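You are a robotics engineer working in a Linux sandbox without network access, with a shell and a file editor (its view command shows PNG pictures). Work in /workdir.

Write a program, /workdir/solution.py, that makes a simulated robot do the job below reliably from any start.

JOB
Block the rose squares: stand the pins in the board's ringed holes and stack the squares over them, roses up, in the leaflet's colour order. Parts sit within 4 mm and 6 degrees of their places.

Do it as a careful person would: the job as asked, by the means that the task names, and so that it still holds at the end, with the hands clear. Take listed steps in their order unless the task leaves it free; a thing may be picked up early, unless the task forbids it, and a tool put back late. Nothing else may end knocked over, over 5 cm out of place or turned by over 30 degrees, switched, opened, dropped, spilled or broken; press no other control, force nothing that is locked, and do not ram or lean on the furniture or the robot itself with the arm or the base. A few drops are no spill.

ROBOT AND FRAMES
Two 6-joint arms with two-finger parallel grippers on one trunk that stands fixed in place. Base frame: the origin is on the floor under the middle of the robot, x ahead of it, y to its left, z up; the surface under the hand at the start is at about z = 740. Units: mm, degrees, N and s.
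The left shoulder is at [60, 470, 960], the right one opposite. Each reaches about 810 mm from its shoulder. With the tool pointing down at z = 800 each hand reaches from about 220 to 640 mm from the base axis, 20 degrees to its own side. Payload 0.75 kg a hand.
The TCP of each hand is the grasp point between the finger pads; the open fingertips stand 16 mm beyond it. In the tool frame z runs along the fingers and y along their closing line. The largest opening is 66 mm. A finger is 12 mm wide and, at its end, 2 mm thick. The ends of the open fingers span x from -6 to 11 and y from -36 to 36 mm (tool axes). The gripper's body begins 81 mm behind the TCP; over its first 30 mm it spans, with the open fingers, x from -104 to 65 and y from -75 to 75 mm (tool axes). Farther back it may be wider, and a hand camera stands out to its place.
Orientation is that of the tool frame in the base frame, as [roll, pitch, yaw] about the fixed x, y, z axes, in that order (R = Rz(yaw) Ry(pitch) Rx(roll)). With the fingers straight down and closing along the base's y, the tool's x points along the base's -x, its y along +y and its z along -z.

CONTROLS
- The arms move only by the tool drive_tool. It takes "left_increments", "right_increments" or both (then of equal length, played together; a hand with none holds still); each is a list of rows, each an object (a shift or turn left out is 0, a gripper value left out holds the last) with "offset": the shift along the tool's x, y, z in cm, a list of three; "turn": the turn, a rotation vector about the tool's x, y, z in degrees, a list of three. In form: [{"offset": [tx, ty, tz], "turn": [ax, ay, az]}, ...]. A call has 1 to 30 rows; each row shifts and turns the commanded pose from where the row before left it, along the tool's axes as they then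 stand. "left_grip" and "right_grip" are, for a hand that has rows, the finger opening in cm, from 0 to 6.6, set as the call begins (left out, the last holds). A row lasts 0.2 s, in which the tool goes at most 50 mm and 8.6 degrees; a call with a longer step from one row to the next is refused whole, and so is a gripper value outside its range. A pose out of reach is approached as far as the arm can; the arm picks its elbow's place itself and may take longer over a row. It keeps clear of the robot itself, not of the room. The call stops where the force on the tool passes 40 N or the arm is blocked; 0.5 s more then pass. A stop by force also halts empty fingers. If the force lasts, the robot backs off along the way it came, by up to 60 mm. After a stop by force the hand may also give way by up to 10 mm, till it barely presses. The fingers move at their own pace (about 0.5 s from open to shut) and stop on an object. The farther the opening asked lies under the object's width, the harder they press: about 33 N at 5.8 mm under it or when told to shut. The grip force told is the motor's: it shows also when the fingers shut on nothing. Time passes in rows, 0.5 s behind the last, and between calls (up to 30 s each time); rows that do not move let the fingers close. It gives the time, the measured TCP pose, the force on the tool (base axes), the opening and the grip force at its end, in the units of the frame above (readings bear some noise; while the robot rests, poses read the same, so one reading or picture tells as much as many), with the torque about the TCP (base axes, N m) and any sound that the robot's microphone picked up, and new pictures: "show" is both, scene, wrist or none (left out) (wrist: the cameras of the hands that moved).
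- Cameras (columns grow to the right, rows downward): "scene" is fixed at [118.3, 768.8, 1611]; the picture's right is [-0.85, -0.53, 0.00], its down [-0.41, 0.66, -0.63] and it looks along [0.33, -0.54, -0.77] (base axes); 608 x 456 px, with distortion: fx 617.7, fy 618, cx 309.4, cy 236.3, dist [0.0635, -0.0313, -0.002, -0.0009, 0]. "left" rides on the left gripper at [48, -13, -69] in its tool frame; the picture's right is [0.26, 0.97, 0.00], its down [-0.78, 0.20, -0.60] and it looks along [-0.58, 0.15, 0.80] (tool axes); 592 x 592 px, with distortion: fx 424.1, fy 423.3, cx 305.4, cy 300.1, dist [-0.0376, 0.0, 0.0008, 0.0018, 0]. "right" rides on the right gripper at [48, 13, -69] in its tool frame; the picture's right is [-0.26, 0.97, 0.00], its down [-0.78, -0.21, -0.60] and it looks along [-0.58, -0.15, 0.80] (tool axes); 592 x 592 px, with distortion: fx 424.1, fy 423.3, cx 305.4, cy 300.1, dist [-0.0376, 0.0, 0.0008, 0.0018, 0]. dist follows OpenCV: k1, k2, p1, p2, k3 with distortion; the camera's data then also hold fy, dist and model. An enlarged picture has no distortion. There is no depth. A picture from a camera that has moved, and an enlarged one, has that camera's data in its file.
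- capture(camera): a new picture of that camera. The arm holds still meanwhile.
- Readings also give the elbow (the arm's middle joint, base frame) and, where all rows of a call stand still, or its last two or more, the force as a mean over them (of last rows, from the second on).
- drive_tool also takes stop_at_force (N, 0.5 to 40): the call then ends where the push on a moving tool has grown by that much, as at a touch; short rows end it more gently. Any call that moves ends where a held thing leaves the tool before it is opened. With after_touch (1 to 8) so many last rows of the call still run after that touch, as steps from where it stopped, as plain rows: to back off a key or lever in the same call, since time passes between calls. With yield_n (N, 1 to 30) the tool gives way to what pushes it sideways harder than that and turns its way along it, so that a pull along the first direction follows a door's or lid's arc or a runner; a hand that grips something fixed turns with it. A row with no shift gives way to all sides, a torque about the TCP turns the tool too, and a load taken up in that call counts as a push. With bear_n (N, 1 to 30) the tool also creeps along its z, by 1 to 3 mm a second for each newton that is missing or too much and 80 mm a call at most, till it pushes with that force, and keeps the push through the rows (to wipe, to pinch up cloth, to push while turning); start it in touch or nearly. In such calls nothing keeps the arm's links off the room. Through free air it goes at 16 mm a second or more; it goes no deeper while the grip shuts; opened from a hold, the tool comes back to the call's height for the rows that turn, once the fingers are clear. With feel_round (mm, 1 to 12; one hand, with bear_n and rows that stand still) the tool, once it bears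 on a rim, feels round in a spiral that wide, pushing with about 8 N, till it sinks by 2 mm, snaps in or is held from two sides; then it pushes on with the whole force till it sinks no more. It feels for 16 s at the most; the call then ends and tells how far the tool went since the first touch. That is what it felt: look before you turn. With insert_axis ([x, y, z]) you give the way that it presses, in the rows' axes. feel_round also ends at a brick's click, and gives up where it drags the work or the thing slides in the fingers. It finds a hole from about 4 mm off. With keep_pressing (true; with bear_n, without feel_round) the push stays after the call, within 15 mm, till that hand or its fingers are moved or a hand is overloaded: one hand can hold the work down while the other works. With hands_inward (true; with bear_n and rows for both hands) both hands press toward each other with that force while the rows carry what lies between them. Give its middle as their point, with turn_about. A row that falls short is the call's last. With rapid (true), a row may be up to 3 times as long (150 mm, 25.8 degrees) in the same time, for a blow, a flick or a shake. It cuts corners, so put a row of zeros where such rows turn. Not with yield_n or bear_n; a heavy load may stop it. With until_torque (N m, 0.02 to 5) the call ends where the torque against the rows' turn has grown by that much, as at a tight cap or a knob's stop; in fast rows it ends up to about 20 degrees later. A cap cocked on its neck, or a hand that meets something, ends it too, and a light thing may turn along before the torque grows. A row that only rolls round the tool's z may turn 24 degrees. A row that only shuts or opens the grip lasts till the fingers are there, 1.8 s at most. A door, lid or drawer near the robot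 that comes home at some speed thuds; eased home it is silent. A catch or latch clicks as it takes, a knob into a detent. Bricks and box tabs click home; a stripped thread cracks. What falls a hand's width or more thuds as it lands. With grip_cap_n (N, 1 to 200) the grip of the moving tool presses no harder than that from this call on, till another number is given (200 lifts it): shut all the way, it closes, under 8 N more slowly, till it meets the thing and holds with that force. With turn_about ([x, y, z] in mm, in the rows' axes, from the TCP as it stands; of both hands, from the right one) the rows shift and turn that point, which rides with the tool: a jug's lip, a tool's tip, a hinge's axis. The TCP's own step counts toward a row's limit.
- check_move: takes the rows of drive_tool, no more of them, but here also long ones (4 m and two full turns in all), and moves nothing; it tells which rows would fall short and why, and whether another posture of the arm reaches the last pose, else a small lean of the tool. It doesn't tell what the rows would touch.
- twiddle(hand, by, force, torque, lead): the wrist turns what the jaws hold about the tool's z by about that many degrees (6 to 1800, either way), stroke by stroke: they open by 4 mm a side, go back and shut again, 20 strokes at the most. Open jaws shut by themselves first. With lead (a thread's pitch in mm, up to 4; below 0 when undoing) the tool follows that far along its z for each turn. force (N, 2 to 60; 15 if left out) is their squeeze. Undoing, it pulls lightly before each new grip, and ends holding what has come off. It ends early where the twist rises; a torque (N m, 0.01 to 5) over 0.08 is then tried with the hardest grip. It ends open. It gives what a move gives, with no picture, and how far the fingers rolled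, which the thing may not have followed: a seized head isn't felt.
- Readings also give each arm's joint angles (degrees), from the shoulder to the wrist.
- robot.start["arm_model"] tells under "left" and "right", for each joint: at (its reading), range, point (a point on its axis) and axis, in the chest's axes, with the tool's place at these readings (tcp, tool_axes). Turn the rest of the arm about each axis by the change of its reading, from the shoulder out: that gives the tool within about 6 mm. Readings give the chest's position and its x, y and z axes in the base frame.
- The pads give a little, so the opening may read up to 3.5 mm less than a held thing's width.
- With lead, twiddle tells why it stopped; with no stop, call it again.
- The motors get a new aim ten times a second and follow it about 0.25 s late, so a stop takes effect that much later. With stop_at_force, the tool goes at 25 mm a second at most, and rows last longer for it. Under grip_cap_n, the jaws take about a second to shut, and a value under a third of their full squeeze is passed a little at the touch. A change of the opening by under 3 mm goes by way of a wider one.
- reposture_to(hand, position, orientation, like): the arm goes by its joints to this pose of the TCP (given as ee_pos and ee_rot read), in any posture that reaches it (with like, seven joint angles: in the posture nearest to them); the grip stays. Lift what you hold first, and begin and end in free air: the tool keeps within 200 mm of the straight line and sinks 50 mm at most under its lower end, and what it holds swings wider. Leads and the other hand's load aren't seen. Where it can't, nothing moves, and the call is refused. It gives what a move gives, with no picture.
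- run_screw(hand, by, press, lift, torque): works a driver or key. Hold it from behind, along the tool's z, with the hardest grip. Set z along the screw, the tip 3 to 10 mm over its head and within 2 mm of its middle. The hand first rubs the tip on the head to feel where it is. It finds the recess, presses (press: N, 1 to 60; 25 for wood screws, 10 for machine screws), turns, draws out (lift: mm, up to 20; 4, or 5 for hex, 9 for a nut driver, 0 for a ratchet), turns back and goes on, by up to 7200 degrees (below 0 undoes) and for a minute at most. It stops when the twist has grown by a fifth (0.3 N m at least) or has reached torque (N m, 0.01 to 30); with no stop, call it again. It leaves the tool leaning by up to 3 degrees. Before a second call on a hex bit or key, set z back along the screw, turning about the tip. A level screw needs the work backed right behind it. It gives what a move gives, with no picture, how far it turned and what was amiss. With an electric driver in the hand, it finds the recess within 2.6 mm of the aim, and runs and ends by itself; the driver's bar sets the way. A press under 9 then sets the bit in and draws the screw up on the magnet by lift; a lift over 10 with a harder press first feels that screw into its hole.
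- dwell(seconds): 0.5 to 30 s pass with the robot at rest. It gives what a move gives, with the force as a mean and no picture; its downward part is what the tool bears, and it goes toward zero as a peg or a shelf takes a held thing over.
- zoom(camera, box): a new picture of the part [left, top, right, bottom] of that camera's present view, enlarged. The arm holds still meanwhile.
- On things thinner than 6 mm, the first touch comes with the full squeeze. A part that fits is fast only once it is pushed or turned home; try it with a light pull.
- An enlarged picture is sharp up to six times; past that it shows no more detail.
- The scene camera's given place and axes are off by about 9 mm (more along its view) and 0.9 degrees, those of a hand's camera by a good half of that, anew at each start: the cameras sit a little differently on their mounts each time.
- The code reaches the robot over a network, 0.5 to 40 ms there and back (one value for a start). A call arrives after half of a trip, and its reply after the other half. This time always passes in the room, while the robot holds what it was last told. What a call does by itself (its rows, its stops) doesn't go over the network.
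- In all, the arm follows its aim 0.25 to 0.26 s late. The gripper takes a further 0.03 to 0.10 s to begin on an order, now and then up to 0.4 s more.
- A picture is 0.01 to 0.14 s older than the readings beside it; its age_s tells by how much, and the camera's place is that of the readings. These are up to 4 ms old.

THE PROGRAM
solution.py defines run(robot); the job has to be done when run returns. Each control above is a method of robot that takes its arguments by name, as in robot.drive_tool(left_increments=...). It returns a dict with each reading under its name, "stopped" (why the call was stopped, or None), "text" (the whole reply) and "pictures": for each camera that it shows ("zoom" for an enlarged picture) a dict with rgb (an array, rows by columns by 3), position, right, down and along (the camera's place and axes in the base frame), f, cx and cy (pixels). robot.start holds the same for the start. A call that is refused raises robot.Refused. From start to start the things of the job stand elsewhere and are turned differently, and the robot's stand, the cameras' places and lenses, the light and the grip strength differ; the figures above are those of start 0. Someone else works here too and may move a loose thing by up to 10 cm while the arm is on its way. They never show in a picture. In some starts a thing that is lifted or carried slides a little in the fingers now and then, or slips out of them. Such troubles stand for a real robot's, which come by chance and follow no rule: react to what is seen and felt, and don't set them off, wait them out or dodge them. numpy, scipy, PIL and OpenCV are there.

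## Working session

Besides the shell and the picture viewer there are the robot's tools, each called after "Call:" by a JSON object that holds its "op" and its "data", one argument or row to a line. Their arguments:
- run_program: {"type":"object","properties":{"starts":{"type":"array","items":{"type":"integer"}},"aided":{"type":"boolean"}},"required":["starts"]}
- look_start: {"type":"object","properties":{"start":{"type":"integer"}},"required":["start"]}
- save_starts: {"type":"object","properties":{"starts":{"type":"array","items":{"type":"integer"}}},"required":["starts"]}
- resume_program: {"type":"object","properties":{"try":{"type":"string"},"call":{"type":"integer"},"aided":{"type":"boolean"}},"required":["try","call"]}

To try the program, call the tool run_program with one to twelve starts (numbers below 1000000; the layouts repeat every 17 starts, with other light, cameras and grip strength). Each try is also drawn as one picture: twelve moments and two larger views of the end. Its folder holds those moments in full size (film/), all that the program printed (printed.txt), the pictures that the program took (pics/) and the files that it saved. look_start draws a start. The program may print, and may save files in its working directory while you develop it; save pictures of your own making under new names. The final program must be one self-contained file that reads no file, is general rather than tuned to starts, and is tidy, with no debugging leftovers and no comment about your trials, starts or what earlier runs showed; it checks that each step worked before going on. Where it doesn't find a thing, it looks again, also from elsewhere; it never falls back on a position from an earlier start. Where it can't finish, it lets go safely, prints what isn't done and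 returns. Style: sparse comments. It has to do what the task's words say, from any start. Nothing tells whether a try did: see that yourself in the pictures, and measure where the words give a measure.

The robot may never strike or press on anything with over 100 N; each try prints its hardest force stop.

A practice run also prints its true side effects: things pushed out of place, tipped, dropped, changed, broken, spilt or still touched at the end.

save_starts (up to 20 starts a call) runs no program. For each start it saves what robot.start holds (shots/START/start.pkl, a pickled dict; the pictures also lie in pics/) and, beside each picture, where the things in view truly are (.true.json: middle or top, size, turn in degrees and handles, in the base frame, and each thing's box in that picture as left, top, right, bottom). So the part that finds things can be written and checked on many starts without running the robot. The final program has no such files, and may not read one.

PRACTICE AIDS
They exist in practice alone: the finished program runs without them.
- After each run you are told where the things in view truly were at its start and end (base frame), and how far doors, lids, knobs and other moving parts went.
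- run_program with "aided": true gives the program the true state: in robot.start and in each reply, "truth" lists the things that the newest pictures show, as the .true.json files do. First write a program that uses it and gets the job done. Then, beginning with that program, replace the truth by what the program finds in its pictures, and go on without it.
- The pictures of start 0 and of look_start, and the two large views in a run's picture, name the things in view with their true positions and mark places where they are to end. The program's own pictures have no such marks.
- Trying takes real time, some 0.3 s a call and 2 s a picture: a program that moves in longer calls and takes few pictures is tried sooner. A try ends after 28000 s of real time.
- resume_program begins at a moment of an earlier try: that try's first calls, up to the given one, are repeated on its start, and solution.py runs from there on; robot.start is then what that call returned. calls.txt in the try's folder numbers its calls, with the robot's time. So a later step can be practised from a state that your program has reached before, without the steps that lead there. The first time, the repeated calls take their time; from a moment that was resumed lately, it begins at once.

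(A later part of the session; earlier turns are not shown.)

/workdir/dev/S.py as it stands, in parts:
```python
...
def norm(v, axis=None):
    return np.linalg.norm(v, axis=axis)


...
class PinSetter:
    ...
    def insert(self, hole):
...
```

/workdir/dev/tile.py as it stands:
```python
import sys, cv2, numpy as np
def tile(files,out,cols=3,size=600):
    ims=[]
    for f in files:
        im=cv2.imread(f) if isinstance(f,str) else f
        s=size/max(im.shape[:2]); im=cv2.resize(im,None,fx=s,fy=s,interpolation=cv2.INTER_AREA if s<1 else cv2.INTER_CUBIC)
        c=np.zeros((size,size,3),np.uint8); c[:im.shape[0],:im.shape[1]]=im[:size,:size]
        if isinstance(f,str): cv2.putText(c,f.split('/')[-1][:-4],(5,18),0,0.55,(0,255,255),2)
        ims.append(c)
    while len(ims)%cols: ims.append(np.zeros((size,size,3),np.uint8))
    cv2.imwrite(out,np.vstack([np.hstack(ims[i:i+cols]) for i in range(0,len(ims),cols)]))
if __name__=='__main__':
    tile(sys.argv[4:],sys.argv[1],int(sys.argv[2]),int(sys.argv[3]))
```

View /workdir/dev/t1.png

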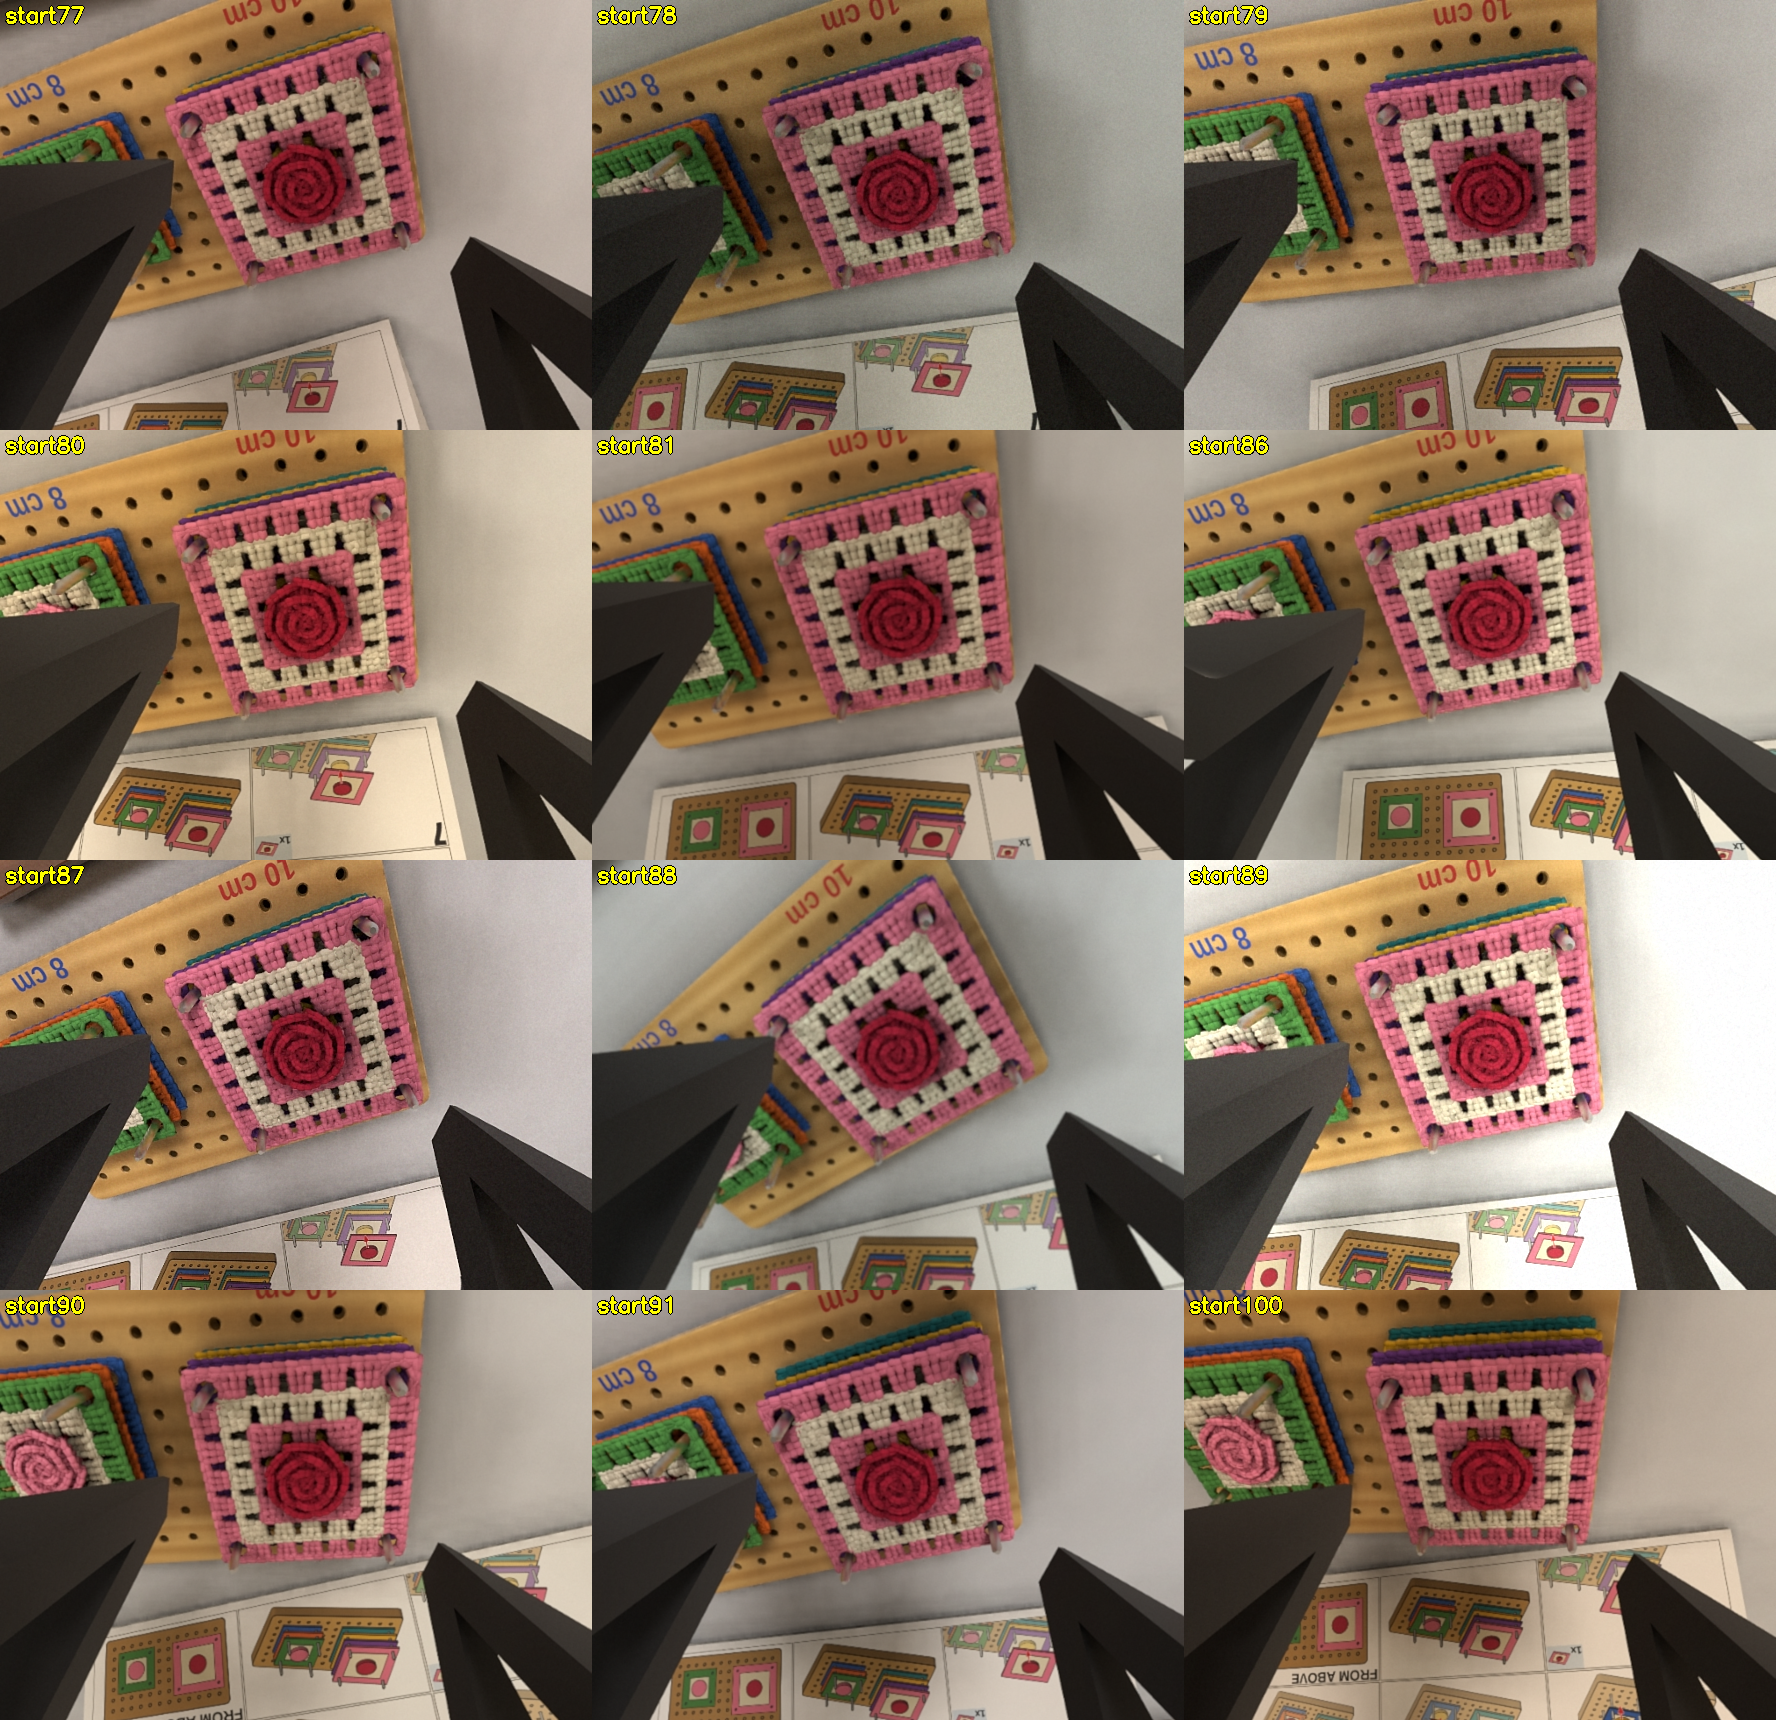

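View /workdir/dev/t2.png

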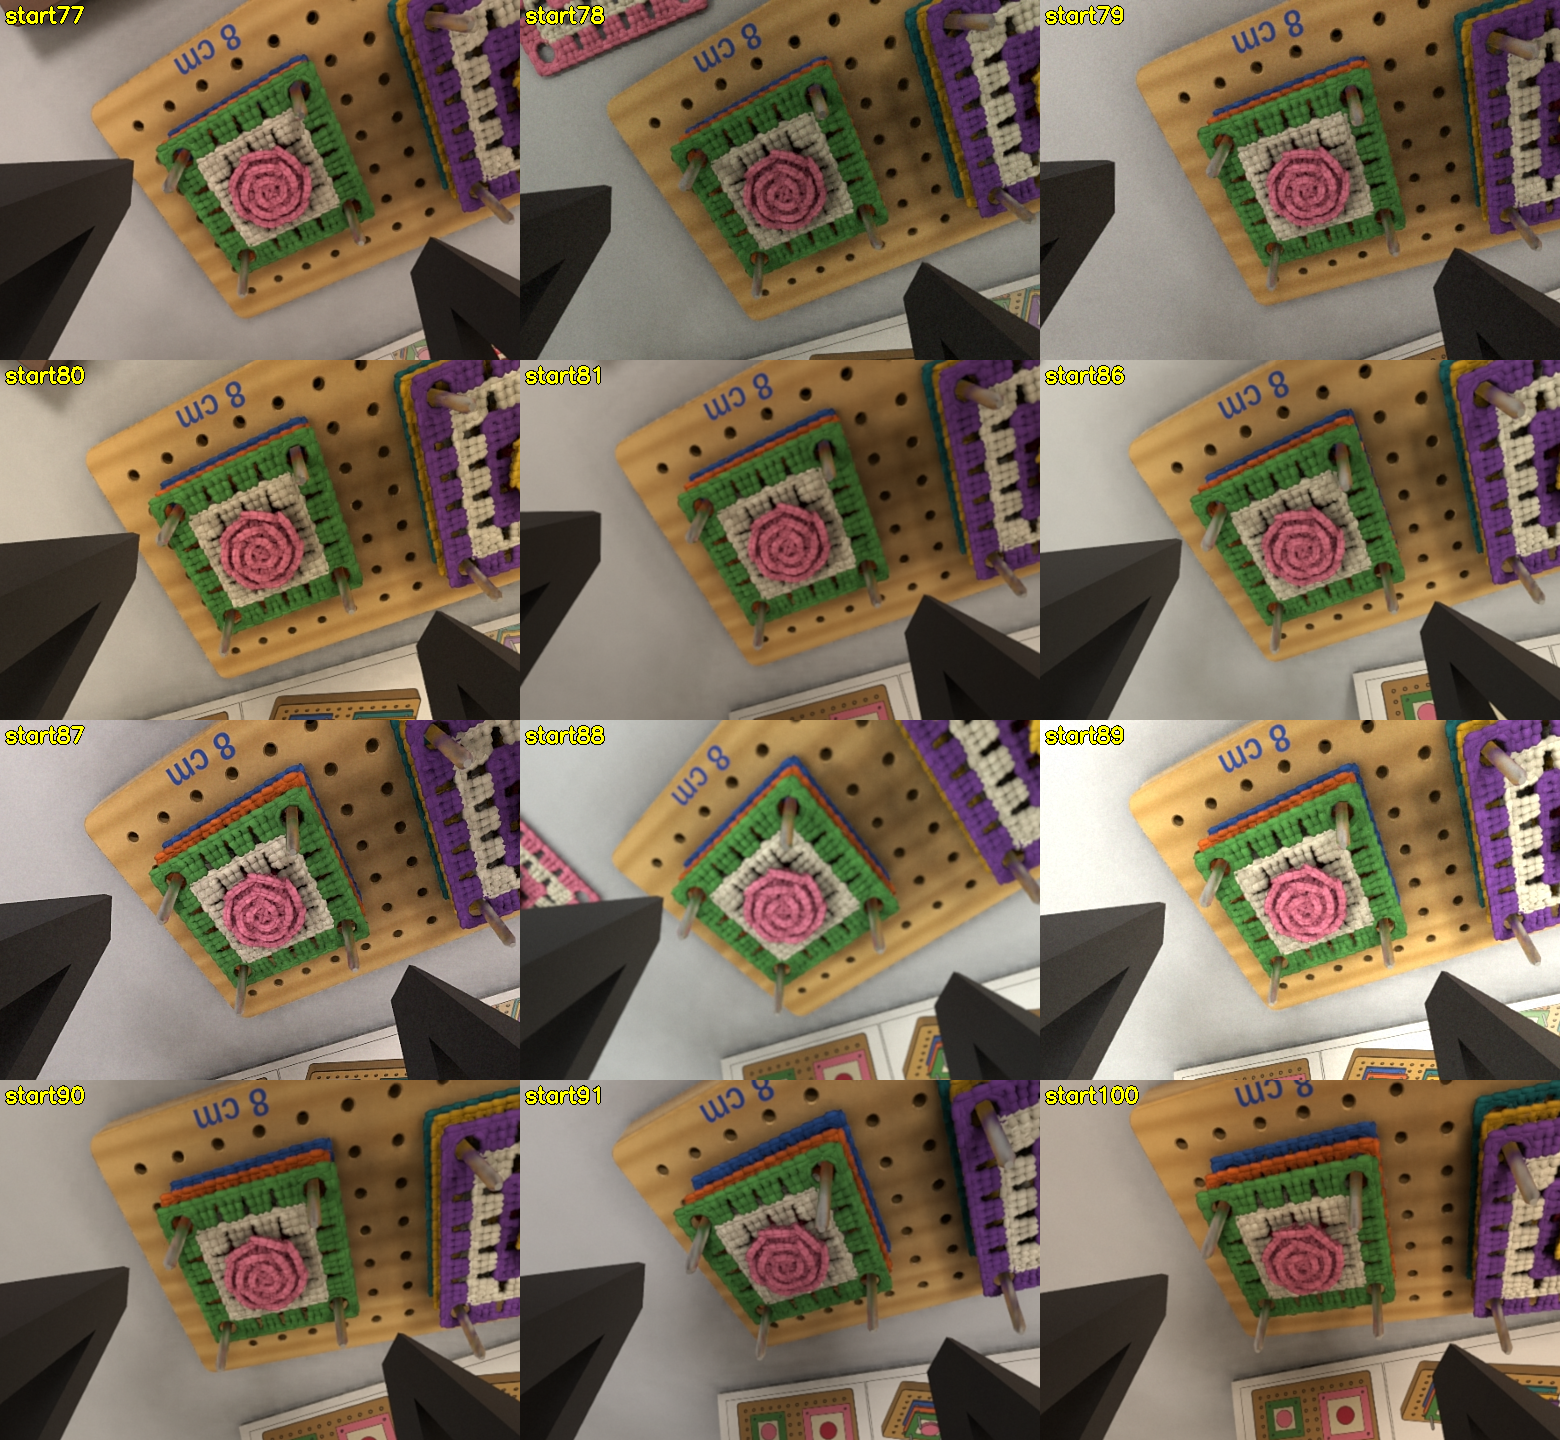

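```bash
cd /workdir; head -5 runs/045_start77/calls.txt | cut -c1-250; sed -n 700,712p runs/045_start77/calls.txt | cut -c1-250; ls runs/045_start77/pics | head -8; cat runs/045_start77/printed.txt; grep -h "Trying" runs/042*/printed.txt runs/038*/printed.txt
```

```text
1 1.8 s reposture_to
2 3.5 s reposture_to
3 5.7 s reposture_to
4 6.7 s dwell
5 6.8 s capture
700 854.4 s drive_tool
701 855.7 s drive_tool
702 857.0 s drive_tool
703 859.1 s drive_tool
704 860.2 s dwell
705 860.2 s capture
706 861.5 s drive_tool
707 863.5 s drive_tool
708 864.5 s dwell
709 864.5 s capture
710 866.1 s drive_tool
711 867.1 s dwell
712 867.1 s capture
000_left.json
000_left.png
000_right.json
000_right.png
000_scene.json
000_scene.png
006_left.json
006_left.png
Trying again, as the pink square is not where it was.
Done: the pins stand in the ringed holes and the squares are stacked over them.
Trying again, as the blue square is not where it was.
Trying again, as the yellow square is not where it was.
Trying again, as the green square is not where it was.
Trying again, as the left hand did not get to its place.
Trying again, as a hole is out of reach.
Trying again, as the teal square is not where it was.
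Trying again, as the fingers missed the yellow square.
Trying again, as the green square did not go over its pins.
Trying again, as the blue square is not where it was.
Trying again, as the green square is not where it was.
Trying again, as the orange square is not where it was.
Trying again, as the blue square did not go over its pins.
Trying again, as the green square slipped out of the fingers.
Trying again, as the pink square is not where it was.
Trying again, as the left hand did not get to its place.
Trying again, as a hole is out of reach.
Trying again, as the yellow square is not where it was.
Trying again, as the green square is not where it was.
Trying again, as the green square is not where it was.
```

```bash
cd /workdir; cat runs/045_start77/pics/006_left.json | cut -c1-600; cat > dev/t_nw.py <<'EOF'
import sys,glob,json,cv2,numpy as np
sys.path.insert(0,'/workdir/dev')
from tile import tile
ims=[]
for s in sys.argv[2:]:
    d='/workdir/runs/%s_start%s'%(sys.argv[1],s)
    F=sorted(glob.glob(d+'/pics/*.json'),key=lambda f:int(f.split('/')[-1].split('_')[0]))[3:]
    J=[json.load(open(f)) for f in F];z=[j['position'][2] for j in J]
    for i in range(70,len(F)-1):
        if z[i]<885 and z[i+1]>975:
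            print(s,F[i].split('/')[-1],np.round(z[i-3:i+4]))
            n=max(k for k in range(i) if np.linalg.norm(np.subtract(J[k]['position'],J[i]['position'])[:2])<120 and z[k]>900 and (k<i-2 or 'right' in F[i]))
            for k in (n,i):
                im=cv2.imread(F[k][:-4]+'png');cv2.putText(im,s+' '+F[k].split('/')[-1][:-5],(5,22),0,.8,(0,255,255),2);ims.append(im)
tile(ims,'/workdir/dev/t.png',4,400)
EOF
python3 dev/t_nw.py 045 77 78 80 81 87 88 100
```

```text
{"position": [431.9, 211.6, 1119.9], "right": [0.2585, 0.9657, -0.0254], "down": [0.7177, -0.1743, 0.6742], "along": [0.6466, -0.1925, -0.7381], "f": 424.1, "cx": 305.4, "cy": 300.1, "fy": 423.3, "dist": [-0.0376, 0.0, 0.0008, 0.0018, 0], "model": "radial", "age_s": 0.097}
77 468_right.json [ 942. 1038.  942.  841. 1070.  942. 1046.]
78 816_left.json [ 944.  946.  947.  840. 1079.  944. 1008.]
78 865_left.json [914. 877. 865. 876. 997. 946. 947.]
80 432_left.json [ 945.  956.  958.  854. 1072.  944. 1000.]
80 650_left.json [921. 906. 893. 884. 979. 944. 957.]
80 876_left.json [ 923.  905.  893.  884. 1008.]
81 793_left.json [ 944.  946.  946.  842. 1082.  943.  986.]
81 841_left.json [918. 884. 872. 885. 997. 946. 954.]
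87 428_left.json [ 947.  960.  958.  859. 1077.  947.  960.]
87 811_left.json [917. 879. 866. 881. 981. 944. 933.]
87 861_left.json [ 913.  900.  887.  876. 1013.]
88 482_left.json [ 943. 1044.  928.  829. 1070.  943. 1045.]
88 838_left.json [ 922.  886.  874.  883.  980.  943. 1049.]
100 595_left.json [ 924. 1047.  926.  816. 1052.  924. 1047.]
```

```bash
cd /workdir; sed -i 's/z\[i\]<885/z[i]<862/; s/n=max(k for.*/n=i-1 if z[i-2]>1000 else i-3/' dev/t_nw.py; python3 dev/t_nw.py 045 77 78 80 81 87 88 100
```

```text
77 468_right.json [ 942. 1038.  942.  841. 1070.  942. 1046.]
78 816_left.json [ 944.  946.  947.  840. 1079.  944. 1008.]
80 432_left.json [ 945.  956.  958.  854. 1072.  944. 1000.]
81 793_left.json [ 944.  946.  946.  842. 1082.  943.  986.]
87 428_left.json [ 947.  960.  958.  859. 1077.  947.  960.]
88 482_left.json [ 943. 1044.  928.  829. 1070.  943. 1045.]
100 595_left.json [ 924. 1047.  926.  816. 1052.  924. 1047.]
```

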